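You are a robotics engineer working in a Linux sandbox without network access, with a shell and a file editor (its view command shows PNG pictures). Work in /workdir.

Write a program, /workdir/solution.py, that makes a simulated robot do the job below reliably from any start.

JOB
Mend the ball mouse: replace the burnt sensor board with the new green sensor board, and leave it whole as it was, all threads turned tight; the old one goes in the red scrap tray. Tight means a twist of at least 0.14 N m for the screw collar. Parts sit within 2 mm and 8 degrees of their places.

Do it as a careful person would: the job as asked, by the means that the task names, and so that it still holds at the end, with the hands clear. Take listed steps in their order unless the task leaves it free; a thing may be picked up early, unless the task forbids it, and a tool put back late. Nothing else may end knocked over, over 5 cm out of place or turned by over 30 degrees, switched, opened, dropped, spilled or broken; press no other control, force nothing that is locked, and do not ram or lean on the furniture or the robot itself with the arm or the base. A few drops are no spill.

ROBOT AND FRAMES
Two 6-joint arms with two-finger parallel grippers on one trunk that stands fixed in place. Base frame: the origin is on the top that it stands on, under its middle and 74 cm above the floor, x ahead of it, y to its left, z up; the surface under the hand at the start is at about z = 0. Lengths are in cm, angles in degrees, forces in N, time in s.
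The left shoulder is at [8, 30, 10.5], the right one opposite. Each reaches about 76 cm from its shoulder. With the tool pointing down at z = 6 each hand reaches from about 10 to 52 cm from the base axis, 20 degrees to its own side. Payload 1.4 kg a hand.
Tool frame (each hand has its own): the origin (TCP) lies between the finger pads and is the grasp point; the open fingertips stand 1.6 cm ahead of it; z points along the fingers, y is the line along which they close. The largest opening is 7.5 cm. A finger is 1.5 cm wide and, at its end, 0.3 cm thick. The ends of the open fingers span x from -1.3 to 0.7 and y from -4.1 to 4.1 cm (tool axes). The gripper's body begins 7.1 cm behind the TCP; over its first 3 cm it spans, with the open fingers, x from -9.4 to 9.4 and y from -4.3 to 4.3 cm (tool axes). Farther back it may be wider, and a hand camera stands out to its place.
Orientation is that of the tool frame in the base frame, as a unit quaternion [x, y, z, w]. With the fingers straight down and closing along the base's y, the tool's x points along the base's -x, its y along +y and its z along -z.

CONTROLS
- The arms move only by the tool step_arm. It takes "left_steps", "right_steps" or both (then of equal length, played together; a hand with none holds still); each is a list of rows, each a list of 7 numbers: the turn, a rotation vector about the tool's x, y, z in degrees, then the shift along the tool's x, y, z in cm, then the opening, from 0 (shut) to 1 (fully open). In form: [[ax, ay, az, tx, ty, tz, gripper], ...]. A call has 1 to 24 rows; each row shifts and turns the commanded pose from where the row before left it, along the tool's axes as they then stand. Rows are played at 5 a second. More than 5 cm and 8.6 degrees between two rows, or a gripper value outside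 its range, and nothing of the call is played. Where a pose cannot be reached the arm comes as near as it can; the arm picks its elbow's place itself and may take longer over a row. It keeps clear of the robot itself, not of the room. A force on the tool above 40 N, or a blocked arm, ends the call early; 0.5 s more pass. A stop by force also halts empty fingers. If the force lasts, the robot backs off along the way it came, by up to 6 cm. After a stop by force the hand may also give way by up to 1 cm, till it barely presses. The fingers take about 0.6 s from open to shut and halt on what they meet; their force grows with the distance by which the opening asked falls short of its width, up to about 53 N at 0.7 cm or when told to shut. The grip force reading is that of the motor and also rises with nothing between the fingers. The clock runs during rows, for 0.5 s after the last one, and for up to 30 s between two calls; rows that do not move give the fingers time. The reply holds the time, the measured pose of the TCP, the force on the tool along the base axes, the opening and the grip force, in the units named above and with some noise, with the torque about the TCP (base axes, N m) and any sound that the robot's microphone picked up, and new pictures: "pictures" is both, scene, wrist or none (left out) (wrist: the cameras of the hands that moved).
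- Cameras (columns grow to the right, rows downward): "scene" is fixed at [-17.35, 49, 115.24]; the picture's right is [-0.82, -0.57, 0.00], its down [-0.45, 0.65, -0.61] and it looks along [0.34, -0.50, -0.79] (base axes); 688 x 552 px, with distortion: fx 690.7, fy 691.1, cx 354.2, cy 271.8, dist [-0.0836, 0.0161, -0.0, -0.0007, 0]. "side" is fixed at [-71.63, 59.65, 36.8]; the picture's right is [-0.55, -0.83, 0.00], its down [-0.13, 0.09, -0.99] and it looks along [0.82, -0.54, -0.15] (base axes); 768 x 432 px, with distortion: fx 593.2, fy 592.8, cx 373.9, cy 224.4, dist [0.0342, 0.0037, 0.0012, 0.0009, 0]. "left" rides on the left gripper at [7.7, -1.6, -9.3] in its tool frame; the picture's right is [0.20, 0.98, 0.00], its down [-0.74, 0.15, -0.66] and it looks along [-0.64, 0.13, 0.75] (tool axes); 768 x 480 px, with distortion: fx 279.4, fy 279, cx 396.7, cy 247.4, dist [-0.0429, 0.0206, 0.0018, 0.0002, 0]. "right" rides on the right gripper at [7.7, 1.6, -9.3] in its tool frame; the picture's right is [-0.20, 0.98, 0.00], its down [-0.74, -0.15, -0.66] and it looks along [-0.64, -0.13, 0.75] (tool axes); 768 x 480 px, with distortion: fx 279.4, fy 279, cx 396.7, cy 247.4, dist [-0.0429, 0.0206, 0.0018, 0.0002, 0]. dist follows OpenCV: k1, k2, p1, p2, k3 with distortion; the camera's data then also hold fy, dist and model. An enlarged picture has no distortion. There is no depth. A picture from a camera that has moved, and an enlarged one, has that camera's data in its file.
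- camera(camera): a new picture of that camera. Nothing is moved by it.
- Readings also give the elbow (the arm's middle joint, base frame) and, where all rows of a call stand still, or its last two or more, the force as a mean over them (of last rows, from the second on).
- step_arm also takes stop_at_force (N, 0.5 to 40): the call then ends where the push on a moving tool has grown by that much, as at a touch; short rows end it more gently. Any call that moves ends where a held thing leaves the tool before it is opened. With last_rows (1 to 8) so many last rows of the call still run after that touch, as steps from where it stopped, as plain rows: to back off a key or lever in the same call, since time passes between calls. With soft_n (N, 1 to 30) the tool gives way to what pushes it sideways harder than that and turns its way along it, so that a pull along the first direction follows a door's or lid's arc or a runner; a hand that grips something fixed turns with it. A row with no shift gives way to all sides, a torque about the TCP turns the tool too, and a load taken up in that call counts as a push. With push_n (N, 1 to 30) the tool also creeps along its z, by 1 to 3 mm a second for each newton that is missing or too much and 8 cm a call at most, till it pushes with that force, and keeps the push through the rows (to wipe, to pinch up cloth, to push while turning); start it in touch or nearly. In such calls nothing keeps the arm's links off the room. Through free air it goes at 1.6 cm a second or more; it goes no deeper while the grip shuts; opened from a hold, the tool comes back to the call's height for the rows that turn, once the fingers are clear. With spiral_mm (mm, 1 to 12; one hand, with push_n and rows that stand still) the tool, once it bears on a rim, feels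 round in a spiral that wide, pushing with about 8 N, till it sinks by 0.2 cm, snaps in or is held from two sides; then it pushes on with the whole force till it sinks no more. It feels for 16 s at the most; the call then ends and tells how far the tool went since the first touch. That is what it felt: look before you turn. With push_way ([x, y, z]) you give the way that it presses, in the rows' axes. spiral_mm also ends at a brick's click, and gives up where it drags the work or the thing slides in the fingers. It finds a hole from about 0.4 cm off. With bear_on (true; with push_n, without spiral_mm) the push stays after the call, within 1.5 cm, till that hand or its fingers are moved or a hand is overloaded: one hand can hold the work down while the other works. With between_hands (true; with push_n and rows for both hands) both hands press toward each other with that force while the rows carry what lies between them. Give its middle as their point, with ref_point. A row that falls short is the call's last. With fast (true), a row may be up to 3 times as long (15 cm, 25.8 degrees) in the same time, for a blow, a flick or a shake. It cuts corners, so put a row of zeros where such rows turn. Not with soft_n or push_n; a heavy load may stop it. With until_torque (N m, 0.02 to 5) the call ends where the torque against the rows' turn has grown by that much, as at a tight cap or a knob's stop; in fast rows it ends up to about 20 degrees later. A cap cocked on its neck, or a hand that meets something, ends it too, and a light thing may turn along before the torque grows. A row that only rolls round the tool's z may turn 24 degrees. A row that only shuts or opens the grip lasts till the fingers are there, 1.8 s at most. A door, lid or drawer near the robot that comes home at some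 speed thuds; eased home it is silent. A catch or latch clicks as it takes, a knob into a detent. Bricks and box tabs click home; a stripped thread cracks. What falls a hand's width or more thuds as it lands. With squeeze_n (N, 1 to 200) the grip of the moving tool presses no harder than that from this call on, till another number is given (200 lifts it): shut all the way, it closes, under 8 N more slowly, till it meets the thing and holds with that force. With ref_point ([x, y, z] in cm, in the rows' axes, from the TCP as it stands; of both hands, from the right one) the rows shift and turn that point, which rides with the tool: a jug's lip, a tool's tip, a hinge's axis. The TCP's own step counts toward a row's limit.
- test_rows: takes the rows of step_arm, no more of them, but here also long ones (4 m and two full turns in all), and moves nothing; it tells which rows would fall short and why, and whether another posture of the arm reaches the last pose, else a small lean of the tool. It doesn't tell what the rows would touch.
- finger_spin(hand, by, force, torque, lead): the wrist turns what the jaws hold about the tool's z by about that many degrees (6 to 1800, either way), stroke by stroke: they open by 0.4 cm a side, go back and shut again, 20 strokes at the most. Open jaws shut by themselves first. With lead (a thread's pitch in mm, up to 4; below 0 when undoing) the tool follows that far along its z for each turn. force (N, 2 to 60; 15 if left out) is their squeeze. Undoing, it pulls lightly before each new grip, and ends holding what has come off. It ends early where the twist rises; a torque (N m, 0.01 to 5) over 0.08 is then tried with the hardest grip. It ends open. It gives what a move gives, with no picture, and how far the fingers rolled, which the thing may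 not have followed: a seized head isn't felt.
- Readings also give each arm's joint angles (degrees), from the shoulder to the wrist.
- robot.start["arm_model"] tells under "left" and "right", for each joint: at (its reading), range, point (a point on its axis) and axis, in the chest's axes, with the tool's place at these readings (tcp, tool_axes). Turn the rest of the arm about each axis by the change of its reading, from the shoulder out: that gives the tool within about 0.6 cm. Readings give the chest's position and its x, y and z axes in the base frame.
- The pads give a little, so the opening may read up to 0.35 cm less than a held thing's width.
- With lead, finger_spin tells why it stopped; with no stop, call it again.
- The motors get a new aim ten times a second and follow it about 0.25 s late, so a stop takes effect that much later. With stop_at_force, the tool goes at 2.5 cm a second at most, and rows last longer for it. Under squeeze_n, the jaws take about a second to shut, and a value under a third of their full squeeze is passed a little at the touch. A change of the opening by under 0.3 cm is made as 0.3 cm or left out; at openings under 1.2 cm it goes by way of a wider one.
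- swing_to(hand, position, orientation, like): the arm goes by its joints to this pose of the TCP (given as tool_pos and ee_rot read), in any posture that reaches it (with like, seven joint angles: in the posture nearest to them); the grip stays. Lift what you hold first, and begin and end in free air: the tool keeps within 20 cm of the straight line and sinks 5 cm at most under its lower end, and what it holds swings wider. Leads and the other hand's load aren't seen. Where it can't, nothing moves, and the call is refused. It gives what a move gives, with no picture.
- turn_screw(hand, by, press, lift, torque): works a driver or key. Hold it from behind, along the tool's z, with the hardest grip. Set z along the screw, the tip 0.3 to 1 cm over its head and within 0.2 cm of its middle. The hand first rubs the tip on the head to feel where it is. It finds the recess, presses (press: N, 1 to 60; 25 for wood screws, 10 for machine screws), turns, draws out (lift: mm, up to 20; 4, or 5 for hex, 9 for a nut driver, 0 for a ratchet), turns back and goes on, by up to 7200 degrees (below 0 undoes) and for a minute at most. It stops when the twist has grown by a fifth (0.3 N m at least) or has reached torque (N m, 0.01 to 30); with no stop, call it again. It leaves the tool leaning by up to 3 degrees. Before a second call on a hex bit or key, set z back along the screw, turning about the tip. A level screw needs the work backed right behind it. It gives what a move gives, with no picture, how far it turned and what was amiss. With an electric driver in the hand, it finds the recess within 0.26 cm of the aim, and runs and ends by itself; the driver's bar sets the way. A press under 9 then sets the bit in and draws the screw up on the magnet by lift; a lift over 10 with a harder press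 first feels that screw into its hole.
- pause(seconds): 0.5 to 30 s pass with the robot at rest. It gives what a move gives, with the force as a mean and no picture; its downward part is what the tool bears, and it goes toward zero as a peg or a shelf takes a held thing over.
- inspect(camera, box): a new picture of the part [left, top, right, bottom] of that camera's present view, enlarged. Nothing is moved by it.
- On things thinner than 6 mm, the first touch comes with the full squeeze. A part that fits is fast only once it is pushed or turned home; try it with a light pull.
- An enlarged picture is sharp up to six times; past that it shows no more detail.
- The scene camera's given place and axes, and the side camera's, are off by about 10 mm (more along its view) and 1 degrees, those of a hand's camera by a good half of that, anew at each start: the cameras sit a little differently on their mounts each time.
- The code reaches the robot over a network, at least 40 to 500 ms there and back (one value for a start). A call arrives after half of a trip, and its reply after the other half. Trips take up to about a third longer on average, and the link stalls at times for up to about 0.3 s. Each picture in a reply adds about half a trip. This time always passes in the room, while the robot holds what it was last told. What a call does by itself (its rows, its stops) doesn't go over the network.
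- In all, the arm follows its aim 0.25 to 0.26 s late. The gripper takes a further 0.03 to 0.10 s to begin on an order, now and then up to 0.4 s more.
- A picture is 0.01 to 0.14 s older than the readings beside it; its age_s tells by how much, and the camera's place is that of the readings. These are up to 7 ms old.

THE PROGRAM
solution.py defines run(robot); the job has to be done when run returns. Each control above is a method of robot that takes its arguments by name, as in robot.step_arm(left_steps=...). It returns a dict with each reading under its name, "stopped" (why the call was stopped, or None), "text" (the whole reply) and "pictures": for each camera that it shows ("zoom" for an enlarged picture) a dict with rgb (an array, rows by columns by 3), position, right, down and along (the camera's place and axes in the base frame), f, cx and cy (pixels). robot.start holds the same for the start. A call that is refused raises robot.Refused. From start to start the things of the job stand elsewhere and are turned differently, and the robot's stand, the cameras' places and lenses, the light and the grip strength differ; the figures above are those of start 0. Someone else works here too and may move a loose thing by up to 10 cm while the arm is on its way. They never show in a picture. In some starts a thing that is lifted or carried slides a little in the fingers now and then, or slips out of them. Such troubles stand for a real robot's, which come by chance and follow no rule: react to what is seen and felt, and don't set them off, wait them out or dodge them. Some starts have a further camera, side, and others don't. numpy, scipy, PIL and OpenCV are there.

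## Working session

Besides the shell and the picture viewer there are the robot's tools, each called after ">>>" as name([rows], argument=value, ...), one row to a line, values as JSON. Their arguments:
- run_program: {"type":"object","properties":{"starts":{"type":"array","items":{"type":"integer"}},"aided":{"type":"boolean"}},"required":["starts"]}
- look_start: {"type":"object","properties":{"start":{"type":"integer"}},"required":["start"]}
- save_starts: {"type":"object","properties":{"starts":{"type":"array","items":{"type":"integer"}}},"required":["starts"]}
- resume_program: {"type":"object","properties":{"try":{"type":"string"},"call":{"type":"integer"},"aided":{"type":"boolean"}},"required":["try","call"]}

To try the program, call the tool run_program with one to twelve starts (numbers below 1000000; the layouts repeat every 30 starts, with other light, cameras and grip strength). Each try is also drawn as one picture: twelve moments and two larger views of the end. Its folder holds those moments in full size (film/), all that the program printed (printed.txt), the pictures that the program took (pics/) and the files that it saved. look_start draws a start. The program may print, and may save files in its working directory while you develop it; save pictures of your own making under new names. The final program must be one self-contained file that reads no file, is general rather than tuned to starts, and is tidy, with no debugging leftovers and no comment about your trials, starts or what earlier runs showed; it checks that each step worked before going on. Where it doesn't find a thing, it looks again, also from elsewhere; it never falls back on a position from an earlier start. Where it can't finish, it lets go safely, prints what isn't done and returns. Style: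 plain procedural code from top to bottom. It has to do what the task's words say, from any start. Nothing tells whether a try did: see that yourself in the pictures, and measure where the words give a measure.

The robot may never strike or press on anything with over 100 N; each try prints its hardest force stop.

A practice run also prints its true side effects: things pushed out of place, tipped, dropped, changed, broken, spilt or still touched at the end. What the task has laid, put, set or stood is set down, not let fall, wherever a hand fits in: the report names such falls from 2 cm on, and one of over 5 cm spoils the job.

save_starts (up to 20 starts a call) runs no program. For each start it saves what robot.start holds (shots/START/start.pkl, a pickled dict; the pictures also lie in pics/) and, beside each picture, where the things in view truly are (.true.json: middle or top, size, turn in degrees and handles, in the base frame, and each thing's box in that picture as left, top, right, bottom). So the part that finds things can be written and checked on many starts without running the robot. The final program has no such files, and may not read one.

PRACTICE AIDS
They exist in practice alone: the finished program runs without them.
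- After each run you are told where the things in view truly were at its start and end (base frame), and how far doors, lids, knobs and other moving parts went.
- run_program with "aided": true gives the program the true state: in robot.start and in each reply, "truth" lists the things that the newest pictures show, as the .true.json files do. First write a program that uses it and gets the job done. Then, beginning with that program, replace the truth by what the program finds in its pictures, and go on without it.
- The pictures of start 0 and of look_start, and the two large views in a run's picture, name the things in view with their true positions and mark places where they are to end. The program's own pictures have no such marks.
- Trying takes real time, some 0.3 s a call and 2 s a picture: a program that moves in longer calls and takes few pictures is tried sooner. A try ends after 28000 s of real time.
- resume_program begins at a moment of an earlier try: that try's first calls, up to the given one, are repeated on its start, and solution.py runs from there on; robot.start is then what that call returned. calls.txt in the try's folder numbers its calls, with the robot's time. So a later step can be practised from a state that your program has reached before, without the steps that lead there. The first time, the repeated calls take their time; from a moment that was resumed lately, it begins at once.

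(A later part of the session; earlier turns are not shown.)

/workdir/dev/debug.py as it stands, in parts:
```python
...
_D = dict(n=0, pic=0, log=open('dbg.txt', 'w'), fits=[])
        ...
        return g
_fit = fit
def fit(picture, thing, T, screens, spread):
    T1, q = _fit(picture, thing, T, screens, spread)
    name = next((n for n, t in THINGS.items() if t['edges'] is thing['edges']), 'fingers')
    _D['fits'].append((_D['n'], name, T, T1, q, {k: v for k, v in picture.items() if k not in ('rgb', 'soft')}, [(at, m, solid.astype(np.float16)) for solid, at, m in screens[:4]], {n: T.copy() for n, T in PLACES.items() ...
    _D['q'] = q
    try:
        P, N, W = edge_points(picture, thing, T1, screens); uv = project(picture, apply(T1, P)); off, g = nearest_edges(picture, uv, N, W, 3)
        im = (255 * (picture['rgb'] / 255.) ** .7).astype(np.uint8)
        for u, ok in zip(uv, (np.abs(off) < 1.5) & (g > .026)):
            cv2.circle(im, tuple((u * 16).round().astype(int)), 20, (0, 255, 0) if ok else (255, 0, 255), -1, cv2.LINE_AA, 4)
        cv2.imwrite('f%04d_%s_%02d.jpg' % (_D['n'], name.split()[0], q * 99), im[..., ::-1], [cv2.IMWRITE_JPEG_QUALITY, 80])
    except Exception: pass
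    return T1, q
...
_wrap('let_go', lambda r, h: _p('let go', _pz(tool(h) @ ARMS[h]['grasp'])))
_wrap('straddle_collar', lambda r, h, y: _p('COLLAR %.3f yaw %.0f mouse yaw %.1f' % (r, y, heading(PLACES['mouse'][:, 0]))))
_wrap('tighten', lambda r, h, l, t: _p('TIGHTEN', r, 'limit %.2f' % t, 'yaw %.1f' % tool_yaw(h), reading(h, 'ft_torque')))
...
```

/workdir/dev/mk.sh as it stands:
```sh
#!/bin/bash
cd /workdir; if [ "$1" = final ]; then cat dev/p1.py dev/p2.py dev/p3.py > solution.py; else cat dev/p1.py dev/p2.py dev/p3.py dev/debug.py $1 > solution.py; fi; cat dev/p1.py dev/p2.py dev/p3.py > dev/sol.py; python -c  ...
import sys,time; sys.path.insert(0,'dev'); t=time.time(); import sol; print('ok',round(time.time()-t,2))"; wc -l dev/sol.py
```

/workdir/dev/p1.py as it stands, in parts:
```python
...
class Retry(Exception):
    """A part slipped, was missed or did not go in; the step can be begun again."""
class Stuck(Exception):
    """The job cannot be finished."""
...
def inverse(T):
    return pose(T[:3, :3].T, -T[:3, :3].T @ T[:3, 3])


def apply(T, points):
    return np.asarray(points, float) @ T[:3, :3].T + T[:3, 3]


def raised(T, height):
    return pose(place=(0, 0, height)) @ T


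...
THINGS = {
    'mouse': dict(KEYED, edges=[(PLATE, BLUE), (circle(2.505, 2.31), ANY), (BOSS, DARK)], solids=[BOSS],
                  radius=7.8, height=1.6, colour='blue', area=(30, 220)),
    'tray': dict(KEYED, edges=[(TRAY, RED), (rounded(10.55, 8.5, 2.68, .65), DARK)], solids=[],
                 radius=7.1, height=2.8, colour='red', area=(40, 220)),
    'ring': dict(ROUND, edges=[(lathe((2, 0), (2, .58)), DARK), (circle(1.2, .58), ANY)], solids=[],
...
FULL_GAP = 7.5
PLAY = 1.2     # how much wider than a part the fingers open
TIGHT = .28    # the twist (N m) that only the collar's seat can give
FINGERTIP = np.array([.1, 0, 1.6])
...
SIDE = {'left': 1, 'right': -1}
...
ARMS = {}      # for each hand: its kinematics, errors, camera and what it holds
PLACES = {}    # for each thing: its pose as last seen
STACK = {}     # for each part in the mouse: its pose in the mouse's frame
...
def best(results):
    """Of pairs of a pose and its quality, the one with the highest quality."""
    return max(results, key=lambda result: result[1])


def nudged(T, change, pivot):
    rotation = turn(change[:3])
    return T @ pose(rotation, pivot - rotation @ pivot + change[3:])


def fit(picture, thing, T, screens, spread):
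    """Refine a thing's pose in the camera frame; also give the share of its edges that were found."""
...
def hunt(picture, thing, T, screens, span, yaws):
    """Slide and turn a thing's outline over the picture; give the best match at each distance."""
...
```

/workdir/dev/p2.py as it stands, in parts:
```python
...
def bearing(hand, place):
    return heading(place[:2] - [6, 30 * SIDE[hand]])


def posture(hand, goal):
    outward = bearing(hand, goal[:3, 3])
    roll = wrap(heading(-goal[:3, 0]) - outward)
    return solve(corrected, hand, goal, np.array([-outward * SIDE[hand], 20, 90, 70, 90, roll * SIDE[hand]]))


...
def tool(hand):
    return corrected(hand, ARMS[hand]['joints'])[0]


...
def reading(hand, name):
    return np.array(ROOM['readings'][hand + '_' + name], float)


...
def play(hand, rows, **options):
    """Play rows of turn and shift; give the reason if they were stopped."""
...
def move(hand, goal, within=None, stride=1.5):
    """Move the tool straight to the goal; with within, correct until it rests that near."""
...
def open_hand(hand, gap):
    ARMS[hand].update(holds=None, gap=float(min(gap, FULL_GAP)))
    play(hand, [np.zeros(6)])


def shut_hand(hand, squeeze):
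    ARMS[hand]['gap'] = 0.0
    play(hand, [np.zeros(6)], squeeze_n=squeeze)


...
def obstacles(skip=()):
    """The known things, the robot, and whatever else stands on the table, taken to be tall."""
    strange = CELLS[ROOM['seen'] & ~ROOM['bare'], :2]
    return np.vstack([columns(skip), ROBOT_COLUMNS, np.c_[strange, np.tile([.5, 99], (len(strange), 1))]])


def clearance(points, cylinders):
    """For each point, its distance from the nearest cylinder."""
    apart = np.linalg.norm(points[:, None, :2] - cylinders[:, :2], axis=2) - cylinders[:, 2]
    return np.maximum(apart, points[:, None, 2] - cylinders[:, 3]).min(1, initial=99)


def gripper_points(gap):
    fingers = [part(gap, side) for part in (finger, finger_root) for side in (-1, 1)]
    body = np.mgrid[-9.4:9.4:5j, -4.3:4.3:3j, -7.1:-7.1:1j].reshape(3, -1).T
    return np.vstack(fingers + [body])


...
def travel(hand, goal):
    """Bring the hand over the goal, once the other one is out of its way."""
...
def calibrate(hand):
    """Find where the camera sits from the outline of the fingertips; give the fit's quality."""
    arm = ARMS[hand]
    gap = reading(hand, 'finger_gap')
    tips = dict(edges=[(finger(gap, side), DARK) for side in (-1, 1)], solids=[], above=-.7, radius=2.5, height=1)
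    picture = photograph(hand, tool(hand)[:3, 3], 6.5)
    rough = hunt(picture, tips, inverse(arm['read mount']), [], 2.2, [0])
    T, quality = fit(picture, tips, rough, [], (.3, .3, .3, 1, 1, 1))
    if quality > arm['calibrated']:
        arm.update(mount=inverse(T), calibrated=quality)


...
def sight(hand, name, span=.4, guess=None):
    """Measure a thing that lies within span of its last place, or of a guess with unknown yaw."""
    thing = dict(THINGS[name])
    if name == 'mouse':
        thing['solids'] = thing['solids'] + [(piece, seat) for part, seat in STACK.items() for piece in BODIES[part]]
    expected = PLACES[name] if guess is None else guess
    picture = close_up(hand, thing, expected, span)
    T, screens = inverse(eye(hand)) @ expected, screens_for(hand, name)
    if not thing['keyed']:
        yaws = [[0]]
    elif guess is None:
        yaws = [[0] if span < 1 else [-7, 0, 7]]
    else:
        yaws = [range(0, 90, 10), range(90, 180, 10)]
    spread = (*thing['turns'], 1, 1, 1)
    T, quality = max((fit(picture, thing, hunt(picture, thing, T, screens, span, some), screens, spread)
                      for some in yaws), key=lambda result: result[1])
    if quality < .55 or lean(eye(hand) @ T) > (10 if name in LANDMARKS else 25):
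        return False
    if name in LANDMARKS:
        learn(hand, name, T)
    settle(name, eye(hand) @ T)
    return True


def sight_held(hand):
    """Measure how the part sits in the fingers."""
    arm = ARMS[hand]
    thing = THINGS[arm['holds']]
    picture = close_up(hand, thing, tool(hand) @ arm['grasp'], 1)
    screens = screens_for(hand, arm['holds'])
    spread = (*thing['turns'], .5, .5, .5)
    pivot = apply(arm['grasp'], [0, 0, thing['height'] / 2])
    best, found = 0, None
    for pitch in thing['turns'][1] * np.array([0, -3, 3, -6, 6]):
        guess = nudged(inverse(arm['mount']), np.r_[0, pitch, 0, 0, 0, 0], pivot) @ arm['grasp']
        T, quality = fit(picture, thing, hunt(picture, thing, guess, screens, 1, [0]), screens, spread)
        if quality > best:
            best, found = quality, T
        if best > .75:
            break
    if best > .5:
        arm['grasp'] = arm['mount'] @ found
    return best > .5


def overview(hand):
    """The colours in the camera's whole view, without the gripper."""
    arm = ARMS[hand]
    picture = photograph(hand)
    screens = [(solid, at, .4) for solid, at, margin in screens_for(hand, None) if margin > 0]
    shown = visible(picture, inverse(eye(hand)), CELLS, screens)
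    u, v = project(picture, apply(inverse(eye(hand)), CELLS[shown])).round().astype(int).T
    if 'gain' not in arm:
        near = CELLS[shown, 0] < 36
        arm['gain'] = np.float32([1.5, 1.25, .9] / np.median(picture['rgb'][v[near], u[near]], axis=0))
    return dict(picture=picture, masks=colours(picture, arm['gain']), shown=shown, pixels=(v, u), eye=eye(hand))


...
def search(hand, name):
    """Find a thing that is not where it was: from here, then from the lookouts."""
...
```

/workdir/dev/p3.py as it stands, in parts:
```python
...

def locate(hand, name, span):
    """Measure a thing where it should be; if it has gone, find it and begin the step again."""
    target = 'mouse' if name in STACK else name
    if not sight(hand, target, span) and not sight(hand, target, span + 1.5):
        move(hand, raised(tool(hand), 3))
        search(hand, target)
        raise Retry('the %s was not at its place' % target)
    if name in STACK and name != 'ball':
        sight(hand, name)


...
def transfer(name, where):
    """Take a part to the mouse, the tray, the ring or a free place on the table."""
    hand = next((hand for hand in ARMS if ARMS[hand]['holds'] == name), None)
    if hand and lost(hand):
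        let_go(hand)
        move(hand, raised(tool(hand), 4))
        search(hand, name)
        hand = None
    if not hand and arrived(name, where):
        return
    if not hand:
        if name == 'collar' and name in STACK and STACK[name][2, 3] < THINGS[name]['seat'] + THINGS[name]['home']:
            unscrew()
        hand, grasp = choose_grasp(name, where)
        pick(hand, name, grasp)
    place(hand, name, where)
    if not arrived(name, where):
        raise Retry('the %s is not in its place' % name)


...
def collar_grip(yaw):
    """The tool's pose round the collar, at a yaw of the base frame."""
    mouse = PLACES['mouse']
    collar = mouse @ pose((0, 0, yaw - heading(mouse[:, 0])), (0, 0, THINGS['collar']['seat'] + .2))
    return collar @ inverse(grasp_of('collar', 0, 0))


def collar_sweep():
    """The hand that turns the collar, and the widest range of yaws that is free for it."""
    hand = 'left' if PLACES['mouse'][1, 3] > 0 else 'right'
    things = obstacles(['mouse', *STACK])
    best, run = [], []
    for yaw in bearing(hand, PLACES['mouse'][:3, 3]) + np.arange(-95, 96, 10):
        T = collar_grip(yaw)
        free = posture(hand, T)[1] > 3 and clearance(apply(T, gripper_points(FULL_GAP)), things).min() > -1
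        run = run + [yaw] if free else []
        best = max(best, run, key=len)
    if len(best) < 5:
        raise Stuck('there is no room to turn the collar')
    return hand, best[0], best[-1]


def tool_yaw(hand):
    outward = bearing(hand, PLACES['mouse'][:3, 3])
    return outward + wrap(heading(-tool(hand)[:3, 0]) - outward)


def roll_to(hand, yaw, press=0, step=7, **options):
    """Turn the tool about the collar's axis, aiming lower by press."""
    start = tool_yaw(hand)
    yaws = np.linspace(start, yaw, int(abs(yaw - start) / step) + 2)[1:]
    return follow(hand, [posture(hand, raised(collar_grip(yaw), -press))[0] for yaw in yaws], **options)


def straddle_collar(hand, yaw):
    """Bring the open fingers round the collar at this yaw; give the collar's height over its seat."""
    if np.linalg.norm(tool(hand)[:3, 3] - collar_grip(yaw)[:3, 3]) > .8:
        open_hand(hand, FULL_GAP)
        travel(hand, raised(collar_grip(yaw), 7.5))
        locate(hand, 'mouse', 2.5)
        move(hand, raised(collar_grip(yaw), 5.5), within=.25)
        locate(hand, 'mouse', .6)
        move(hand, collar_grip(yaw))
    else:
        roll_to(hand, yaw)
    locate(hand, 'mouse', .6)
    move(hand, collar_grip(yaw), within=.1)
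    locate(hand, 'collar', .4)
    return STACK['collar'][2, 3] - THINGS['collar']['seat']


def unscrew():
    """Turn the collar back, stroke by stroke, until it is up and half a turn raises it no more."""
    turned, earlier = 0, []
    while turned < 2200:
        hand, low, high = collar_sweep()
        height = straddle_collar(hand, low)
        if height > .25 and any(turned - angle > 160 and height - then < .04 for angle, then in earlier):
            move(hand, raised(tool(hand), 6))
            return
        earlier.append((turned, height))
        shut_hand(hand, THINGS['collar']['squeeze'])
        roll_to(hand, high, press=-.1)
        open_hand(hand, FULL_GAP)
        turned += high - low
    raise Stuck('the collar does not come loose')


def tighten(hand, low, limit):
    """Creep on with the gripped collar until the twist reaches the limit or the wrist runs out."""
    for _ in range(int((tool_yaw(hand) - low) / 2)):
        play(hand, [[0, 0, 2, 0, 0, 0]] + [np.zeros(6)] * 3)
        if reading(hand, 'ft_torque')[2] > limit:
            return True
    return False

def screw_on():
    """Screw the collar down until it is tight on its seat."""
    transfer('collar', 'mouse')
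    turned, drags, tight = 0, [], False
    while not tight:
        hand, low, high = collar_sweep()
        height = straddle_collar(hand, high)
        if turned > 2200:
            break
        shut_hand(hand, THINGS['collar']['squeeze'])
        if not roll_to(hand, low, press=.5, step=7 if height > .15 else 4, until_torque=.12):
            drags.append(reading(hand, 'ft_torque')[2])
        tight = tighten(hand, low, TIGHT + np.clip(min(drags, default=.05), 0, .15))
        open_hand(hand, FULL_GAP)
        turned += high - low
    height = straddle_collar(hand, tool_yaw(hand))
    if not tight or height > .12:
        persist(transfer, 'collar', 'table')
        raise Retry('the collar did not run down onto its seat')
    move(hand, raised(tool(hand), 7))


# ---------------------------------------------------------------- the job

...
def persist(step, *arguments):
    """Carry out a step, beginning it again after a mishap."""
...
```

```bash
cd /workdir && python - <<'EOF'
s=open('dev/p2.py').read()
s=s.replace('''    rough = hunt(picture, tips, inverse(arm['read mount']), [], 2.2, [0])
    T, quality = fit(picture, tips, rough, [], (.3, .3, .3, 1, 1, 1))
''','''    T, quality = measure(picture, tips, inverse(arm['read mount']), [], 2.2, [0], (.3, .3, .3, 1, 1, 1))
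''')
s=s.replace('''    spread = (*thing['turns'], 1, 1, 1)
    T, quality = max((fit(picture, thing, hunt(picture, thing, T, screens, span, some), screens, spread)
                      for some in yaws), key=lambda result: result[1])
''','''    T, quality = best(measure(picture, thing, T, screens, span, some, (*thing['turns'], 1, 1, 1)) for some in yaws)
''')
a=s.index('    spread = (*thing[\'turns\'], .5, .5, .5)')
b=s.index('def overview(')
s=s[:a]+'''    pivot = apply(arm['grasp'], [0, 0, thing['height'] / 2])
    fits = []
    for pitch in thing['turns'][1] * np.array([0, -3, 3, -6, 6]):
        guess = nudged(inverse(arm['mount']), np.r_[0, pitch, 0, 0, 0, 0], pivot) @ arm['grasp']
        fits.append(measure(picture, thing, guess, screens, 1, [0], (*thing['turns'], .5, .5, .5)))
        if fits[-1][1] > .75:
            break
    T, quality = best(fits)
    if quality > .5:
        arm['grasp'] = arm['mount'] @ T
    return quality > .5


'''+s[b:]
open('dev/p2.py','w').write(s)

s=open('dev/p3.py').read()
a=s.index('def collar_sweep(')
b=s.index('def tool_yaw(')
s=s[:a]+'''def collar_sweep():
    """The hand that turns the collar, and the widest range of yaws that is free for it."""
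    place = PLACES['mouse'][:3, 3]
    hand = max(ARMS, key=lambda hand: SIDE[hand] * place[1] - 3 * ARMS[hand]['away'])
    things = obstacles(['mouse', *STACK])
    widest, run = [], []
    for yaw in bearing(hand, place) + np.arange(-95, 96, 10):
        T = collar_grip(yaw)
        free = posture(hand, T)[1] > 3 and clearance(apply(T, gripper_points(FULL_GAP)), things).min() > -1
        run = run + [yaw] if free else []
        widest = max(widest, run, key=len)
    if len(widest) < 5:
        raise Stuck('there is no room to turn the collar')
    return hand, widest[0], widest[-1]


def collar_height():
    return STACK['collar'][2, 3] - THINGS['collar']['seat']


'''+s[b:]
a=s.index('def straddle_collar(')
b=s.index('def screw_on(')
s=s[:a]+'''def straddle_collar(hand, yaw):
    """Bring the open fingers round the collar at this yaw, and measure how high it stands."""
    open_hand(hand, FULL_GAP)
    if np.linalg.norm(tool(hand)[:3, 3] - collar_grip(yaw)[:3, 3]) > 1.2:
        travel(hand, raised(collar_grip(yaw), 7.5))
        locate(hand, 'mouse', 2.5)
        move(hand, raised(collar_grip(yaw), 5.5), within=.25)
        locate(hand, 'mouse', .6)
        move(hand, collar_grip(yaw))
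    else:
        roll_to(hand, yaw)
    locate(hand, 'mouse', .6)
    move(hand, collar_grip(yaw), within=.1)
    locate(hand, 'mouse', .4)
    if not sight(hand, 'collar') and not sight(hand, 'collar', 1.5):
        look_again(hand, 'collar')


def unscrew():
    """Turn the collar back, stroke by stroke, with a light pull where the thread may run out."""
    for _ in range(16):
        hand, low, high = collar_sweep()
        straddle_collar(hand, low)
        shut_hand(hand, THINGS['collar']['squeeze'])
        if collar_height() + PITCH * (high - low) / 360 < THREAD - .06:
            roll_to(hand, high, press=-.1, until_torque=.25 if collar_height() > .1 else 1)
        else:
            roll_to(hand, high, press=-.35, until_torque=.25)
            move(hand, raised(tool(hand), .3))
        loose = sight(hand, 'mouse') and sight(hand, 'collar', .6) and collar_height() > THREAD + .15
        if loose:
            move(hand, raised(tool(hand), THREAD + .1 - collar_height()))
        open_hand(hand, FULL_GAP)
        if loose:
            move(hand, raised(tool(hand), 6))
            return
    raise Stuck('the collar does not come loose')


def tighten(hand, low, limit):
    """Creep on with the gripped collar until the twist reaches the limit or the wrist runs out."""
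    for _ in range(int((tool_yaw(hand) - low) / 1.3)):
        play(hand, [[0, 0, 1.3, 0, 0, 0]] + [np.zeros(6)] * 3)
        if reading(hand, 'ft_torque')[2] > limit:
            return True
    return False


'''+s[b:]
a=s.index('def screw_on(')
b=s.index('# ---------------------------------------------------------------- the job')
s=s[:a]+'''def screw_on():
    """Screw the collar down until it is tight on its seat."""
    transfer('collar', 'mouse')
    turned, drags, tight = 0, [], False
    while not tight and turned < 2200:
        hand, low, high = collar_sweep()
        straddle_collar(hand, high)
        shut_hand(hand, THINGS['collar']['squeeze'])
        if not roll_to(hand, low, press=.5, step=7 if collar_height() > .15 else 4, until_torque=.12):
            drags.append(reading(hand, 'ft_torque')[2])
        tight = tighten(hand, low, TIGHT + np.clip(min(drags, default=.05), 0, .15))
        open_hand(hand, FULL_GAP)
        turned += high - low
    straddle_collar(hand, tool_yaw(hand))
    move(hand, raised(tool(hand), 7))
    if not tight or collar_height() > .12:
        persist(transfer, 'collar', 'table')
        raise Retry('the collar did not run down onto its seat')


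'''+s[b:]
s=s.replace('''def locate(hand, name, span):
    """Measure a thing where it should be; if it has gone, find it and begin the step again."""
    target = 'mouse' if name in STACK else name
    if not sight(hand, target, span) and not sight(hand, target, span + 1.5):
        move(hand, raised(tool(hand), 3))
        search(hand, target)
        raise Retry('the %s was not at its place' % target)
''','''def look_again(hand, name):
    """Find a thing that has gone from its place, and begin the step again."""
    move(hand, raised(tool(hand), max(3, 12 - tool(hand)[2, 3])))
    search(hand, name)
    raise Retry('the %s was not at its place' % name)


def locate(hand, name, span):
    """Measure a thing where it should be; a part in the mouse is placed by the mouse first."""
    target = 'mouse' if name in STACK else name
    if not sight(hand, target, span) and not sight(hand, target, span + 1.5):
        look_again(hand, target)
''')
s=s.replace('''        if name == 'collar' and name in STACK and STACK[name][2, 3] < THINGS[name]['seat'] + THINGS[name]['home']:
''','''        if name == 'collar' and name in STACK and collar_height() < THINGS[name]['home']:
''')
open('dev/p3.py','w').write(s)
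s=open('dev/p1.py').read()
s=s.replace('''TIGHT = .28 ''','''PITCH = .2
THREAD = .4    # how far the collar rises before it comes off
TIGHT = .28 ''')
open('dev/p1.py','w').write(s)
s=open('dev/debug.py').read()
s=s.replace("% (r, y, heading","% (collar_height(), y, heading")
# log only the winning fit of each measurement
a=s.index('_fit = fit'); b=s.index("    name = next(")
s=s[:a]+'''_measure = measure
def measure(picture, thing, T, screens, span, yaws, spread):
    T1, q = _measure(picture, thing, T, screens, span, yaws, spread)
'''+s[b:]
s=s.replace("    _D['q'] = q\n","    _D['q'] = max(q, _D['q']) if _D.get('qn') == _D['n'] else q; _D['qn'] = _D['n']\n")
open('dev/debug.py','w').write(s)
EOF
grep -n "open_hand" dev/p2.py -A3 | head; dev/mk.sh
```

```text
132:def open_hand(hand, gap):
133-    ARMS[hand].update(holds=None, gap=float(min(gap, FULL_GAP)))
134-    play(hand, [np.zeros(6)])
135-
ok 0.35
1278 dev/sol.py
```

```bash
cd /workdir && python - <<'EOF'
s=open('dev/p3.py').read()
s=s.replace('''    open_hand(hand, FULL_GAP)
    if np.linalg.norm(tool(hand)[:3, 3] - collar_grip(yaw)[:3, 3]) > 1.2:
''','''    if np.linalg.norm(tool(hand)[:3, 3] - collar_grip(yaw)[:3, 3]) > 1.2:
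        open_hand(hand, FULL_GAP)
''')
a=s.index('def unscrew(')
b=s.index('def tighten(')
s=s[:a]+'''def undo_stroke(hand, low, high):
    """Turn the collar back once, with a light pull where the thread may run out; tell if it came up."""
    if collar_height() + PITCH * (high - low) / 360 < THREAD - .06:
        roll_to(hand, high, press=-.1, until_torque=.25 if collar_height() > .1 else 1)
    else:
        roll_to(hand, high, press=-.35, until_torque=.25)
        move(hand, raised(tool(hand), .3))
    if not (sight(hand, 'mouse') and sight(hand, 'collar', .6) and collar_height() > THREAD + .15):
        return False
    move(hand, raised(tool(hand), THREAD - collar_height()))
    return True


def unscrew():
    """Turn the collar back, stroke by stroke, until it rests loose on the mouse."""
    for _ in range(16):
        hand, low, high = collar_sweep()
        straddle_collar(hand, low)
        shut_hand(hand, THINGS['collar']['squeeze'])
        try:
            loose = undo_stroke(hand, low, high)
        finally:
            open_hand(hand, FULL_GAP)
        if loose:
            sight(hand, 'collar', .8)
            move(hand, raised(tool(hand), 6))
            return
    raise Stuck('the collar does not come loose')


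'''+s[b:]
s=s.replace('''        if not roll_to(hand, low, press=.5, step=7 if collar_height() > .15 else 4, until_torque=.12):
            drags.append(reading(hand, 'ft_torque')[2])
        tight = tighten(hand, low, TIGHT + np.clip(min(drags, default=.05), 0, .15))
        open_hand(hand, FULL_GAP)
''','''        try:
            if not roll_to(hand, low, press=.5, step=7 if collar_height() > .15 else 4, until_torque=.12):
                drags.append(reading(hand, 'ft_torque')[2])
            tight = tighten(hand, low, TIGHT + np.clip(min(drags, default=.05), 0, .15))
        finally:
            open_hand(hand, FULL_GAP)
''')
open('dev/p3.py','w').write(s)
EOF
dev/mk.sh
```

```text
ok 0.28
1289 dev/sol.py
```

>>> run_program(starts=[31,32,33,35,36,37,38,39,40,42,43,44])

```text
start 31: the program ran to its end; ended at 737 s after 642 calls; force stops 0; side effects: none; picture: runs/020_start31/film.png
truly, at the start (base frame, cm): green sensor board middle [32.6, 15.3, 1.6], turned -68.0 degrees; red ball middle [25.8, -4.0, 6.7], turned -90.0 degrees; screw collar middle [25.8, -4.0, 4.6], turned -90.0 degrees; red scrap tray top [23.2, -20.2, 0.4], turned -112.0 degrees; sensor rest middle [32.6, 15.3, 0.6], turned -68.0 degrees; scrap tray middle [23.2, -20.2, 1.4], turned -112.0 degrees; ball ring middle [23.8, 15.0, 0.3], turned -90.0 degrees; volume knob middle [28.8, 49.5, 0.8], turned -90.0 degrees; thumb nut middle [35.8, 53.5, 0.6], turned -90.0 degrees; mouse base middle [25.8, -4.0, 1.9], turned -90.0 degrees; leaflet middle [54.6, -1.4, 13.3], turned -80.0 degrees
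truly, at the end (base frame, cm): green sensor board middle [25.8, -4.0, 3.7], turned -90.0 degrees; red ball middle [25.8, -4.0, 6.7], turned -28.0 degrees; screw collar middle [25.8, -4.0, 4.6], turned -4.0 degrees; burnt sensor board middle [23.2, -20.2, 0.8], turned 98.0 degrees; red scrap tray top [23.2, -20.2, 0.4], turned -112.0 degrees; scrap tray middle [23.2, -20.2, 1.4], turned -112.0 degrees; ball ring middle [23.8, 15.0, 0.3], turned -90.0 degrees; sensor rest middle [32.6, 15.3, 0.6], turned -68.0 degrees; thumb nut middle [35.8, 53.5, 0.6], turned -90.0 degrees; mouse base middle [25.8, -4.0, 1.9], turned -90.0 degrees; black ball seat middle [21.3, -74.0, 1.1], turned -94.0 degrees; leaflet middle [54.6, -1.4, 13.3], turned -80.0 degrees
real time 1081 cpu 39

start 32: the program ran to its end; ended at 652 s after 622 calls; force stops 0; side effects: none; picture: runs/020_start32/film.png
truly, at the start (base frame, cm): green sensor board middle [33.2, 23.8, 1.6], turned -102.0 degrees; red ball middle [25.8, 6.0, 6.7], turned -90.0 degrees; screw collar middle [25.8, 6.0, 4.6], turned -90.0 degrees; red scrap tray top [26.4, -19.9, 0.4], turned -118.0 degrees; sensor rest middle [33.2, 23.8, 0.6], turned -102.0 degrees; scrap tray middle [26.4, -19.9, 1.4], turned -118.0 degrees; ball ring middle [23.8, 25.0, 0.3], turned -90.0 degrees; leaflet middle [54.9, 12.6, 13.3], turned -90.0 degrees; mouse base middle [25.8, 6.0, 1.9], turned -90.0 degrees; volume knob middle [28.8, 59.5, 0.8], turned -90.0 degrees; thumb nut middle [35.8, 63.5, 0.6], turned -90.0 degrees
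truly, at the end (base frame, cm): green sensor board middle [25.8, 6.0, 3.7], turned -89.0 degrees; yellow lens middle [25.8, 5.9, 4.0], turned -89.0 degrees; bearing cup middle [25.8, 5.9, 4.2], turned -58.0 degrees; red ball middle [25.8, 5.9, 6.7], turned 2.0 degrees; screw collar middle [25.8, 6.0, 4.6], turned 158.0 degrees; burnt sensor board middle [26.5, -20.1, 0.8], turned -58.0 degrees; red scrap tray top [26.4, -19.9, 0.4], turned -118.0 degrees; ball ring middle [23.9, 25.0, 0.3], turned -90.0 degrees; sensor rest middle [33.2, 23.8, 0.6], turned -102.0 degrees; scrap tray middle [26.4, -19.9, 1.4], turned -118.0 degrees; volume knob middle [28.8, 59.5, 0.8], turned -90.0 degrees; mouse base middle [25.8, 6.0, 1.9], turned -89.0 degrees; black ball seat middle [21.3, -64.0, 1.1], turned -94.0 degrees; thumb nut middle [35.8, 63.5, 0.6], turned -90.0 degrees; leaflet middle [54.9, 12.6, 13.3], turned -90.0 degrees
real time 994 cpu 39

start 33: the program ran to its end; ended at 611 s after 617 calls; force stops 0; side effects: none; picture: runs/020_start33/film.png
truly, at the start (base frame, cm): green sensor board middle [37.2, 30.7, 1.6], turned -101.0 degrees; red ball middle [30.8, 6.0, 6.7], turned -90.0 degrees; screw collar middle [30.8, 6.0, 4.6], turned -90.0 degrees; red scrap tray top [31.9, -10.5, 0.4], turned -58.0 degrees; sensor rest middle [37.2, 30.7, 0.6], turned -101.0 degrees; ball ring middle [28.8, 25.0, 0.3], turned -90.0 degrees; scrap tray middle [31.9, -10.5, 1.4], turned -58.0 degrees; mouse base middle [30.8, 6.0, 1.9], turned -90.0 degrees; leaflet middle [58.0, 4.2, 13.3], turned -86.0 degrees; volume knob middle [33.8, 59.5, 0.8], turned -90.0 degrees; thumb nut middle [40.8, 63.5, 0.6], turned -90.0 degrees; black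 ball seat middle [26.3, -64.0, 1.1], turned -94.0 degrees
truly, at the end (base frame, cm): green sensor board middle [30.7, 5.8, 3.7], turned -87.0 degrees; yellow lens middle [30.7, 5.8, 4.0], turned -87.0 degrees; bearing cup middle [30.6, 5.8, 4.2], turned 33.0 degrees; red ball middle [30.6, 5.8, 6.7], turned 130.0 degrees; screw collar middle [30.6, 5.8, 4.6], turned -57.0 degrees; burnt sensor board middle [32.2, -10.5, 0.8], turned -148.0 degrees; red scrap tray top [31.9, -10.5, 0.4], turned -58.0 degrees; ball ring middle [28.8, 25.0, 0.3], turned -90.0 degrees; sensor rest middle [37.2, 30.7, 0.6], turned -101.0 degrees; scrap tray middle [31.9, -10.5, 1.4], turned -58.0 degrees; mouse base middle [30.6, 5.8, 1.9], turned -88.0 degrees; volume knob middle [33.8, 59.5, 0.8], turned -90.0 degrees; black ball seat middle [26.3, -64.0, 1.1], turned -94.0 degrees; screw vial middle [16.8, -64.0, 2.0], turned -84.0 degrees; thumb nut middle [40.8, 63.5, 0.6], turned -90.0 degrees; leaflet middle [58.0, 4.2, 13.3], turned -86.0 degrees
real time 952 cpu 36

start 35: the program ran to its end; ended at 756 s after 756 calls; force stops 0; side effects: none; picture: runs/020_start35/film.png
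truly, at the start (base frame, cm): green sensor board middle [36.7, 11.1, 1.6], turned -98.0 degrees; red ball middle [30.8, -4.0, 6.7], turned -90.0 degrees; screw collar middle [30.8, -4.0, 4.6], turned -90.0 degrees; red scrap tray top [39.2, -23.2, 0.4], turned -64.0 degrees; scrap tray middle [39.2, -23.2, 1.4], turned -64.0 degrees; ball ring middle [28.8, 15.0, 0.3], turned -90.0 degrees; sensor rest middle [36.7, 11.1, 0.6], turned -98.0 degrees; volume knob middle [33.8, 49.5, 0.8], turned -90.0 degrees; thumb nut middle [40.8, 53.5, 0.6], turned -90.0 degrees; mouse base middle [30.8, -4.0, 1.9], turned -90.0 degrees; leaflet middle [58.2, -0.5, 13.3], turned -88.0 degrees; switch plate middle [40.3, 73.5, 1.4], turned -90.0 degrees
truly, at the end (base frame, cm): green sensor board middle [31.2, -4.3, 3.7], turned -86.0 degrees; yellow lens middle [31.3, -4.3, 4.0], turned -87.0 degrees; bearing cup middle [31.2, -4.4, 4.2], turned 32.0 degrees; red ball middle [31.2, -4.4, 6.7], turned 94.0 degrees; screw collar middle [31.2, -4.3, 4.6], turned 26.0 degrees; burnt sensor board middle [39.3, -23.3, 0.8], turned 86.0 degrees; red scrap tray top [39.2, -23.2, 0.4], turned -64.0 degrees; scrap tray middle [39.2, -23.2, 1.4], turned -64.0 degrees; ball ring middle [28.8, 15.0, 0.3], turned -90.0 degrees; sensor rest middle [36.7, 11.1, 0.6], turned -98.0 degrees; mouse base middle [31.2, -4.3, 1.9], turned -86.0 degrees; black ball seat middle [26.3, -74.0, 1.1], turned -94.0 degrees; screw vial middle [16.8, -74.0, 2.0], turned -84.0 degrees
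real time 1155 cpu 43

start 36: the program ran to its end; ended at 614 s after 630 calls; force stops 0; side effects: none; picture: runs/020_start36/film.png
truly, at the start (base frame, cm): green sensor board middle [38.6, 23.3, 1.6], turned -96.0 degrees; red ball middle [25.8, 6.0, 6.7], turned -90.0 degrees; screw collar middle [25.8, 6.0, 4.6], turned -90.0 degrees; red scrap tray top [29.9, -16.3, 0.4], turned -58.0 degrees; sensor rest middle [38.6, 23.3, 0.6], turned -96.0 degrees; ball ring middle [23.8, 25.0, 0.3], turned -90.0 degrees; scrap tray middle [29.9, -16.3, 1.4], turned -58.0 degrees; leaflet middle [56.3, 7.1, 13.3], turned -96.0 degrees; mouse base middle [25.8, 6.0, 1.9], turned -90.0 degrees; thumb nut middle [35.8, 63.5, 0.6], turned -90.0 degrees
truly, at the end (base frame, cm): green sensor board middle [25.8, 6.0, 3.7], turned -90.0 degrees; yellow lens middle [25.8, 6.0, 4.0], turned -89.0 degrees; bearing cup middle [25.7, 6.0, 4.2], turned -85.0 degrees; red ball middle [25.7, 6.0, 6.7], turned -91.0 degrees; screw collar middle [25.8, 6.0, 4.6], turned 161.0 degrees; burnt sensor board middle [30.1, -16.3, 0.8], turned -57.0 degrees; red scrap tray top [29.9, -16.3, 0.4], turned -58.0 degrees; ball ring middle [23.7, 25.1, 0.3], turned -90.0 degrees; scrap tray middle [29.9, -16.3, 1.4], turned -58.0 degrees; sensor rest middle [38.6, 23.3, 0.6], turned -96.0 degrees; mouse base middle [25.8, 6.0, 1.9], turned -90.0 degrees; volume knob middle [28.8, 59.5, 0.8], turned -90.0 degrees; black ball seat middle [21.3, -64.0, 1.1], turned -94.0 degrees; screw vial middle [11.8, -64.0, 2.0], turned -84.0 degrees; leaflet middle [56.3, 7.1, 13.3], turned -96.0 degrees
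real time 965 cpu 37

start 37: the program ran to its end; ended at 901 s after 676 calls; force stops 0; side effects: none; picture: runs/020_start37/film.png
truly, at the start (base frame, cm): green sensor board middle [35.4, 22.7, 1.6], turned -114.0 degrees; red ball middle [30.8, 11.0, 6.7], turned -90.0 degrees; screw collar middle [30.8, 11.0, 4.6], turned -90.0 degrees; sensor rest middle [35.4, 22.7, 0.6], turned -114.0 degrees; ball ring middle [28.8, 30.0, 0.3], turned -90.0 degrees; mouse base middle [30.8, 11.0, 1.9], turned -90.0 degrees; scrap tray middle [27.5, -13.2, 1.4], turned -113.0 degrees; leaflet middle [56.6, 4.1, 13.3], turned -85.0 degrees; black ball seat middle [26.3, -59.0, 1.1], turned -94.0 degrees; volume knob middle [33.8, 64.5, 0.8], turned -90.0 degrees; screw vial middle [16.8, -59.0, 2.0], turned -84.0 degrees; thumb nut middle [40.8, 68.5, 0.6], turned -90.0 degrees
truly, at the end (base frame, cm): green sensor board middle [30.6, 10.9, 3.7], turned -91.0 degrees; yellow lens middle [30.6, 10.9, 4.0], turned -91.0 degrees; bearing cup middle [30.6, 10.9, 4.2], turned -90.0 degrees; red ball middle [30.6, 10.9, 6.7], turned -92.0 degrees; screw collar middle [30.7, 11.0, 4.6], turned -80.0 degrees; burnt sensor board middle [27.4, -13.0, 0.8], turned -173.0 degrees; red scrap tray top [27.5, -13.2, 0.4], turned -113.0 degrees; ball ring middle [28.9, 30.0, 0.3], turned -90.0 degrees; sensor rest middle [35.4, 22.7, 0.6], turned -114.0 degrees; scrap tray middle [27.5, -13.2, 1.4], turned -113.0 degrees; mouse base middle [30.7, 11.0, 1.9], turned -91.0 degrees; black ball seat middle [26.3, -59.0, 1.1], turned -94.0 degrees; screw vial middle [16.8, -59.0, 2.0], turned -84.0 degrees; volume knob middle [33.8, 64.5, 0.8], turned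 -90.0 degrees; thumb nut middle [40.8, 68.5, 0.6], turned -90.0 degrees; leaflet middle [56.6, 4.1, 13.3], turned -85.0 degrees
real time 1180 cpu 40

start 38: the program ran to its end; ended at 1009 s after 721 calls; force stops 0; side effects: none; picture: runs/020_start38/film.png
truly, at the start (base frame, cm): green sensor board middle [39.8, 17.3, 1.6], turned -75.0 degrees; red ball middle [30.8, 1.0, 6.7], turned -90.0 degrees; screw collar middle [30.8, 1.0, 4.6], turned -90.0 degrees; red scrap tray top [40.1, -18.9, 0.4], turned -59.0 degrees; scrap tray middle [40.1, -18.9, 1.4], turned -59.0 degrees; sensor rest middle [39.8, 17.3, 0.6], turned -75.0 degrees; ball ring middle [28.8, 20.0, 0.3], turned -90.0 degrees; leaflet middle [56.4, 11.1, 13.3], turned -88.0 degrees; volume knob middle [33.8, 54.5, 0.8], turned -90.0 degrees; thumb nut middle [40.8, 58.5, 0.6], turned -90.0 degrees; mouse base middle [30.8, 1.0, 1.9], turned -90.0 degrees
truly, at the end (base frame, cm): green sensor board middle [30.2, 0.2, 3.7], turned -74.0 degrees; yellow lens middle [30.2, 0.1, 4.0], turned -75.0 degrees; bearing cup middle [30.2, 0.2, 4.2], turned -70.0 degrees; red ball middle [30.2, 0.2, 6.7], turned -70.0 degrees; screw collar middle [30.2, 0.2, 4.6], turned 173.0 degrees; burnt sensor board middle [40.1, -19.0, 0.8], turned -59.0 degrees; red scrap tray top [40.1, -18.9, 0.4], turned -59.0 degrees; ball ring middle [28.7, 20.0, 0.3], turned -90.0 degrees; scrap tray middle [40.1, -18.9, 1.4], turned -59.0 degrees; sensor rest middle [39.8, 17.3, 0.6], turned -75.0 degrees; mouse base middle [30.2, 0.2, 1.9], turned -74.0 degrees; leaflet middle [56.4, 11.1, 13.3], turned -88.0 degrees; black ball seat middle [26.3, -69.0, 1.1], turned -94.0 degrees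; screw vial middle [16.8, -69.0, 2.0], turned -84.0 degrees
real time 1248 cpu 42

start 39: the program ran to its end; ended at 767 s after 671 calls; force stops 0; side effects: none; picture: runs/020_start39/film.png
truly, at the start (base frame, cm): green sensor board middle [37.9, 19.2, 1.6], turned -103.0 degrees; red ball middle [30.8, -4.0, 6.7], turned -90.0 degrees; screw collar middle [30.8, -4.0, 4.6], turned -90.0 degrees; red scrap tray top [26.7, -24.6, 0.4], turned -51.0 degrees; sensor rest middle [37.9, 19.2, 0.6], turned -103.0 degrees; scrap tray middle [26.7, -24.6, 1.4], turned -51.0 degrees; ball ring middle [28.8, 15.0, 0.3], turned -90.0 degrees; volume knob middle [33.8, 49.5, 0.8], turned -90.0 degrees; thumb nut middle [40.8, 53.5, 0.6], turned -90.0 degrees; mouse base middle [30.8, -4.0, 1.9], turned -90.0 degrees; leaflet middle [58.5, -3.2, 13.3], turned -85.0 degrees
truly, at the end (base frame, cm): green sensor board middle [30.7, -3.9, 3.7], turned 91.0 degrees; bearing cup middle [30.7, -3.9, 4.2], turned -87.0 degrees; red ball middle [30.7, -3.9, 6.7], turned -86.0 degrees; screw collar middle [30.7, -3.9, 4.6], turned -168.0 degrees; burnt sensor board middle [26.9, -24.6, 0.8], turned 99.0 degrees; red scrap tray top [26.7, -24.6, 0.4], turned -51.0 degrees; scrap tray middle [26.7, -24.6, 1.4], turned -51.0 degrees; volume knob middle [33.8, 49.5, 0.8], turned -90.0 degrees; ball ring middle [28.8, 15.0, 0.3], turned -90.0 degrees; sensor rest middle [37.9, 19.2, 0.6], turned -103.0 degrees; thumb nut middle [40.8, 53.5, 0.6], turned -90.0 degrees; mouse base middle [30.7, -3.9, 1.9], turned -88.0 degrees; black ball seat middle [26.3, -74.0, 1.1], turned -94.0 degrees; screw vial middle [16.8, -74.0, 2.0], turned -84.0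 degrees; leaflet middle [58.5, -3.2, 13.3], turned -85.0 degrees
real time 1102 cpu 41

start 40: the program ran to its end; ended at 749 s after 680 calls; force stops 0; side effects: none; picture: runs/020_start40/film.png
truly, at the start (base frame, cm): green sensor board middle [32.0, 28.2, 1.6], turned -94.0 degrees; red ball middle [25.8, 6.0, 6.7], turned -90.0 degrees; screw collar middle [25.8, 6.0, 4.6], turned -90.0 degrees; red scrap tray top [23.7, -11.0, 0.4], turned -78.0 degrees; sensor rest middle [32.0, 28.2, 0.6], turned -94.0 degrees; ball ring middle [23.8, 25.0, 0.3], turned -90.0 degrees; leaflet middle [52.3, 12.5, 13.3], turned -94.0 degrees; scrap tray middle [23.7, -11.0, 1.4], turned -78.0 degrees; mouse base middle [25.8, 6.0, 1.9], turned -90.0 degrees; volume knob middle [28.8, 59.5, 0.8], turned -90.0 degrees; thumb nut middle [35.8, 63.5, 0.6], turned -90.0 degrees; black ball seat middle [21.3, -64.0, 1.1], turned -94.0 degrees
truly, at the end (base frame, cm): green sensor board middle [25.8, 6.0, 3.7], turned 91.0 degrees; yellow lens middle [25.8, 6.1, 4.0], turned -89.0 degrees; red ball middle [25.8, 6.0, 6.7], turned 57.0 degrees; screw collar middle [25.8, 6.0, 4.6], turned -50.0 degrees; burnt sensor board middle [23.7, -11.0, 0.8], turned 131.0 degrees; red scrap tray top [23.7, -11.0, 0.4], turned -78.0 degrees; ball ring middle [24.0, 25.0, 0.3], turned -90.0 degrees; sensor rest middle [32.0, 28.2, 0.6], turned -94.0 degrees; scrap tray middle [23.7, -11.0, 1.4], turned -78.0 degrees; mouse base middle [25.8, 6.0, 1.9], turned -90.0 degrees; volume knob middle [28.8, 59.5, 0.8], turned -90.0 degrees; leaflet middle [52.3, 12.5, 13.3], turned -94.0 degrees; black ball seat middle [21.3, -64.0, 1.1], turned -94.0 degrees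; thumb nut middle [35.8, 63.5, 0.6], turned -90.0 degrees; screw vial middle [11.8, -64.0, 2.0], turned -84.0 degrees
real time 1079 cpu 40

start 42: the program ran to its end; ended at 633 s after 685 calls; force stops 0; side effects: none; picture: runs/020_start42/film.png
truly, at the start (base frame, cm): green sensor board middle [37.9, 19.8, 1.6], turned -68.0 degrees; red ball middle [30.8, 1.0, 6.7], turned -90.0 degrees; screw collar middle [30.8, 1.0, 4.6], turned -90.0 degrees; red scrap tray top [30.1, -17.0, 0.4], turned -124.0 degrees; sensor rest middle [37.9, 19.8, 0.6], turned -68.0 degrees; ball ring middle [28.8, 20.0, 0.3], turned -90.0 degrees; scrap tray middle [30.1, -17.0, 1.4], turned -124.0 degrees; leaflet middle [55.5, 7.6, 13.3], turned -89.0 degrees; volume knob middle [33.8, 54.5, 0.8], turned -90.0 degrees; thumb nut middle [40.8, 58.5, 0.6], turned -90.0 degrees; mouse base middle [30.8, 1.0, 1.9], turned -90.0 degrees
truly, at the end (base frame, cm): green sensor board middle [30.8, 0.9, 3.7], turned -89.0 degrees; yellow lens middle [30.8, 0.9, 4.0], turned -89.0 degrees; bearing cup middle [30.7, 1.0, 4.2], turned -86.0 degrees; red ball middle [30.7, 1.0, 6.7], turned 66.0 degrees; screw collar middle [30.8, 1.0, 4.6], turned -36.0 degrees; burnt sensor board middle [29.9, -17.0, 0.8], turned 116.0 degrees; red scrap tray top [30.1, -17.0, 0.4], turned -124.0 degrees; ball ring middle [28.8, 20.0, 0.3], turned -90.0 degrees; scrap tray middle [30.1, -17.0, 1.4], turned -124.0 degrees; sensor rest middle [37.9, 19.8, 0.6], turned -68.0 degrees; volume knob middle [33.8, 54.5, 0.8], turned -90.0 degrees; mouse base middle [30.8, 1.0, 1.9], turned -90.0 degrees; black ball seat middle [26.3, -69.0, 1.1], turned -94.0 degrees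; leaflet middle [55.5, 7.6, 13.3], turned -89.0 degrees
once more: the ring was not at its place
real time 993 cpu 40

start 43: the program ran to its end; ended at 629 s after 652 calls; force stops 0; side effects: none; picture: runs/020_start43/film.png
truly, at the start (base frame, cm): green sensor board middle [38.2, 16.6, 1.6], turned -99.0 degrees; red ball middle [25.8, 6.0, 6.7], turned -90.0 degrees; screw collar middle [25.8, 6.0, 4.6], turned -90.0 degrees; red scrap tray top [21.0, -13.5, 0.4], turned -118.0 degrees; sensor rest middle [38.2, 16.6, 0.6], turned -99.0 degrees; ball ring middle [23.8, 25.0, 0.3], turned -90.0 degrees; scrap tray middle [21.0, -13.5, 1.4], turned -118.0 degrees; mouse base middle [25.8, 6.0, 1.9], turned -90.0 degrees; leaflet middle [55.7, 3.7, 13.3], turned -93.0 degrees; volume knob middle [28.8, 59.5, 0.8], turned -90.0 degrees; thumb nut middle [35.8, 63.5, 0.6], turned -90.0 degrees; black ball seat middle [21.3, -64.0, 1.1], turned -94.0 degrees
truly, at the end (base frame, cm): green sensor board middle [25.7, 5.8, 3.7], turned -88.0 degrees; yellow lens middle [25.6, 5.9, 4.0], turned -88.0 degrees; bearing cup middle [25.6, 5.9, 4.2], turned -87.0 degrees; red ball middle [25.6, 5.9, 6.7], turned 63.0 degrees; screw collar middle [25.6, 5.9, 4.6], turned -52.0 degrees; burnt sensor board middle [20.9, -13.4, 0.8], turned 122.0 degrees; red scrap tray top [21.0, -13.5, 0.4], turned -118.0 degrees; ball ring middle [23.8, 25.0, 0.3], turned -90.0 degrees; scrap tray middle [21.0, -13.5, 1.4], turned -118.0 degrees; sensor rest middle [38.2, 16.6, 0.6], turned -99.0 degrees; volume knob middle [28.8, 59.5, 0.8], turned -90.0 degrees; mouse base middle [25.6, 5.9, 1.9], turned -89.0 degrees; thumb nut middle [35.8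, 63.5, 0.6], turned -90.0 degrees; black ball seat middle [21.3, -64.0, 1.1], turned -94.0 degrees; screw vial middle [11.8, -64.0, 2.0], turned -84.0 degrees; leaflet middle [55.7, 3.7, 13.3], turned -93.0 degrees
real time 961 cpu 38

start 44: the program ran to its end; ended at 623 s after 639 calls; force stops 0; side effects: none; picture: runs/020_start44/film.png
truly, at the start (base frame, cm): green sensor board middle [39.6, 18.6, 1.6], turned -64.0 degrees; red ball middle [30.8, 1.0, 6.7], turned -90.0 degrees; screw collar middle [30.8, 1.0, 4.6], turned -90.0 degrees; red scrap tray top [27.5, -24.2, 0.4], turned -109.0 degrees; sensor rest middle [39.6, 18.6, 0.6], turned -64.0 degrees; scrap tray middle [27.5, -24.2, 1.4], turned -109.0 degrees; ball ring middle [28.8, 20.0, 0.3], turned -90.0 degrees; volume knob middle [33.8, 54.5, 0.8], turned -90.0 degrees; thumb nut middle [40.8, 58.5, 0.6], turned -90.0 degrees; mouse base middle [30.8, 1.0, 1.9], turned -90.0 degrees; leaflet middle [58.0, 2.2, 13.3], turned -85.0 degrees; black ball seat middle [26.3, -69.0, 1.1], turned -94.0 degrees
truly, at the end (base frame, cm): green sensor board middle [30.9, 1.0, 3.7], turned -91.0 degrees; yellow lens middle [30.9, 1.0, 4.0], turned -90.0 degrees; bearing cup middle [30.9, 1.1, 4.2], turned -28.0 degrees; red ball middle [30.9, 1.1, 6.7], turned -85.0 degrees; screw collar middle [30.9, 1.1, 4.6], turned -27.0 degrees; burnt sensor board middle [27.4, -24.3, 0.8], turned -168.0 degrees; red scrap tray top [27.5, -24.2, 0.4], turned -109.0 degrees; scrap tray middle [27.5, -24.2, 1.4], turned -109.0 degrees; ball ring middle [28.8, 20.0, 0.3], turned -90.0 degrees; sensor rest middle [39.6, 18.6, 0.6], turned -64.0 degrees; volume knob middle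 [33.8, 54.5, 0.8], turned -90.0 degrees; mouse base middle [30.9, 1.1, 1.9], turned -90.0 degrees; thumb nut middle [40.8, 58.5, 0.6], turned -90.0 degrees; black ball seat middle [26.3, -69.0, 1.1], turned -94.0 degrees; screw vial middle [16.8, -69.0, 2.0], turned -84.0 degrees; leaflet middle [58.0, 2.2, 13.3], turned -85.0 degrees
real time 947 cpu 38
```

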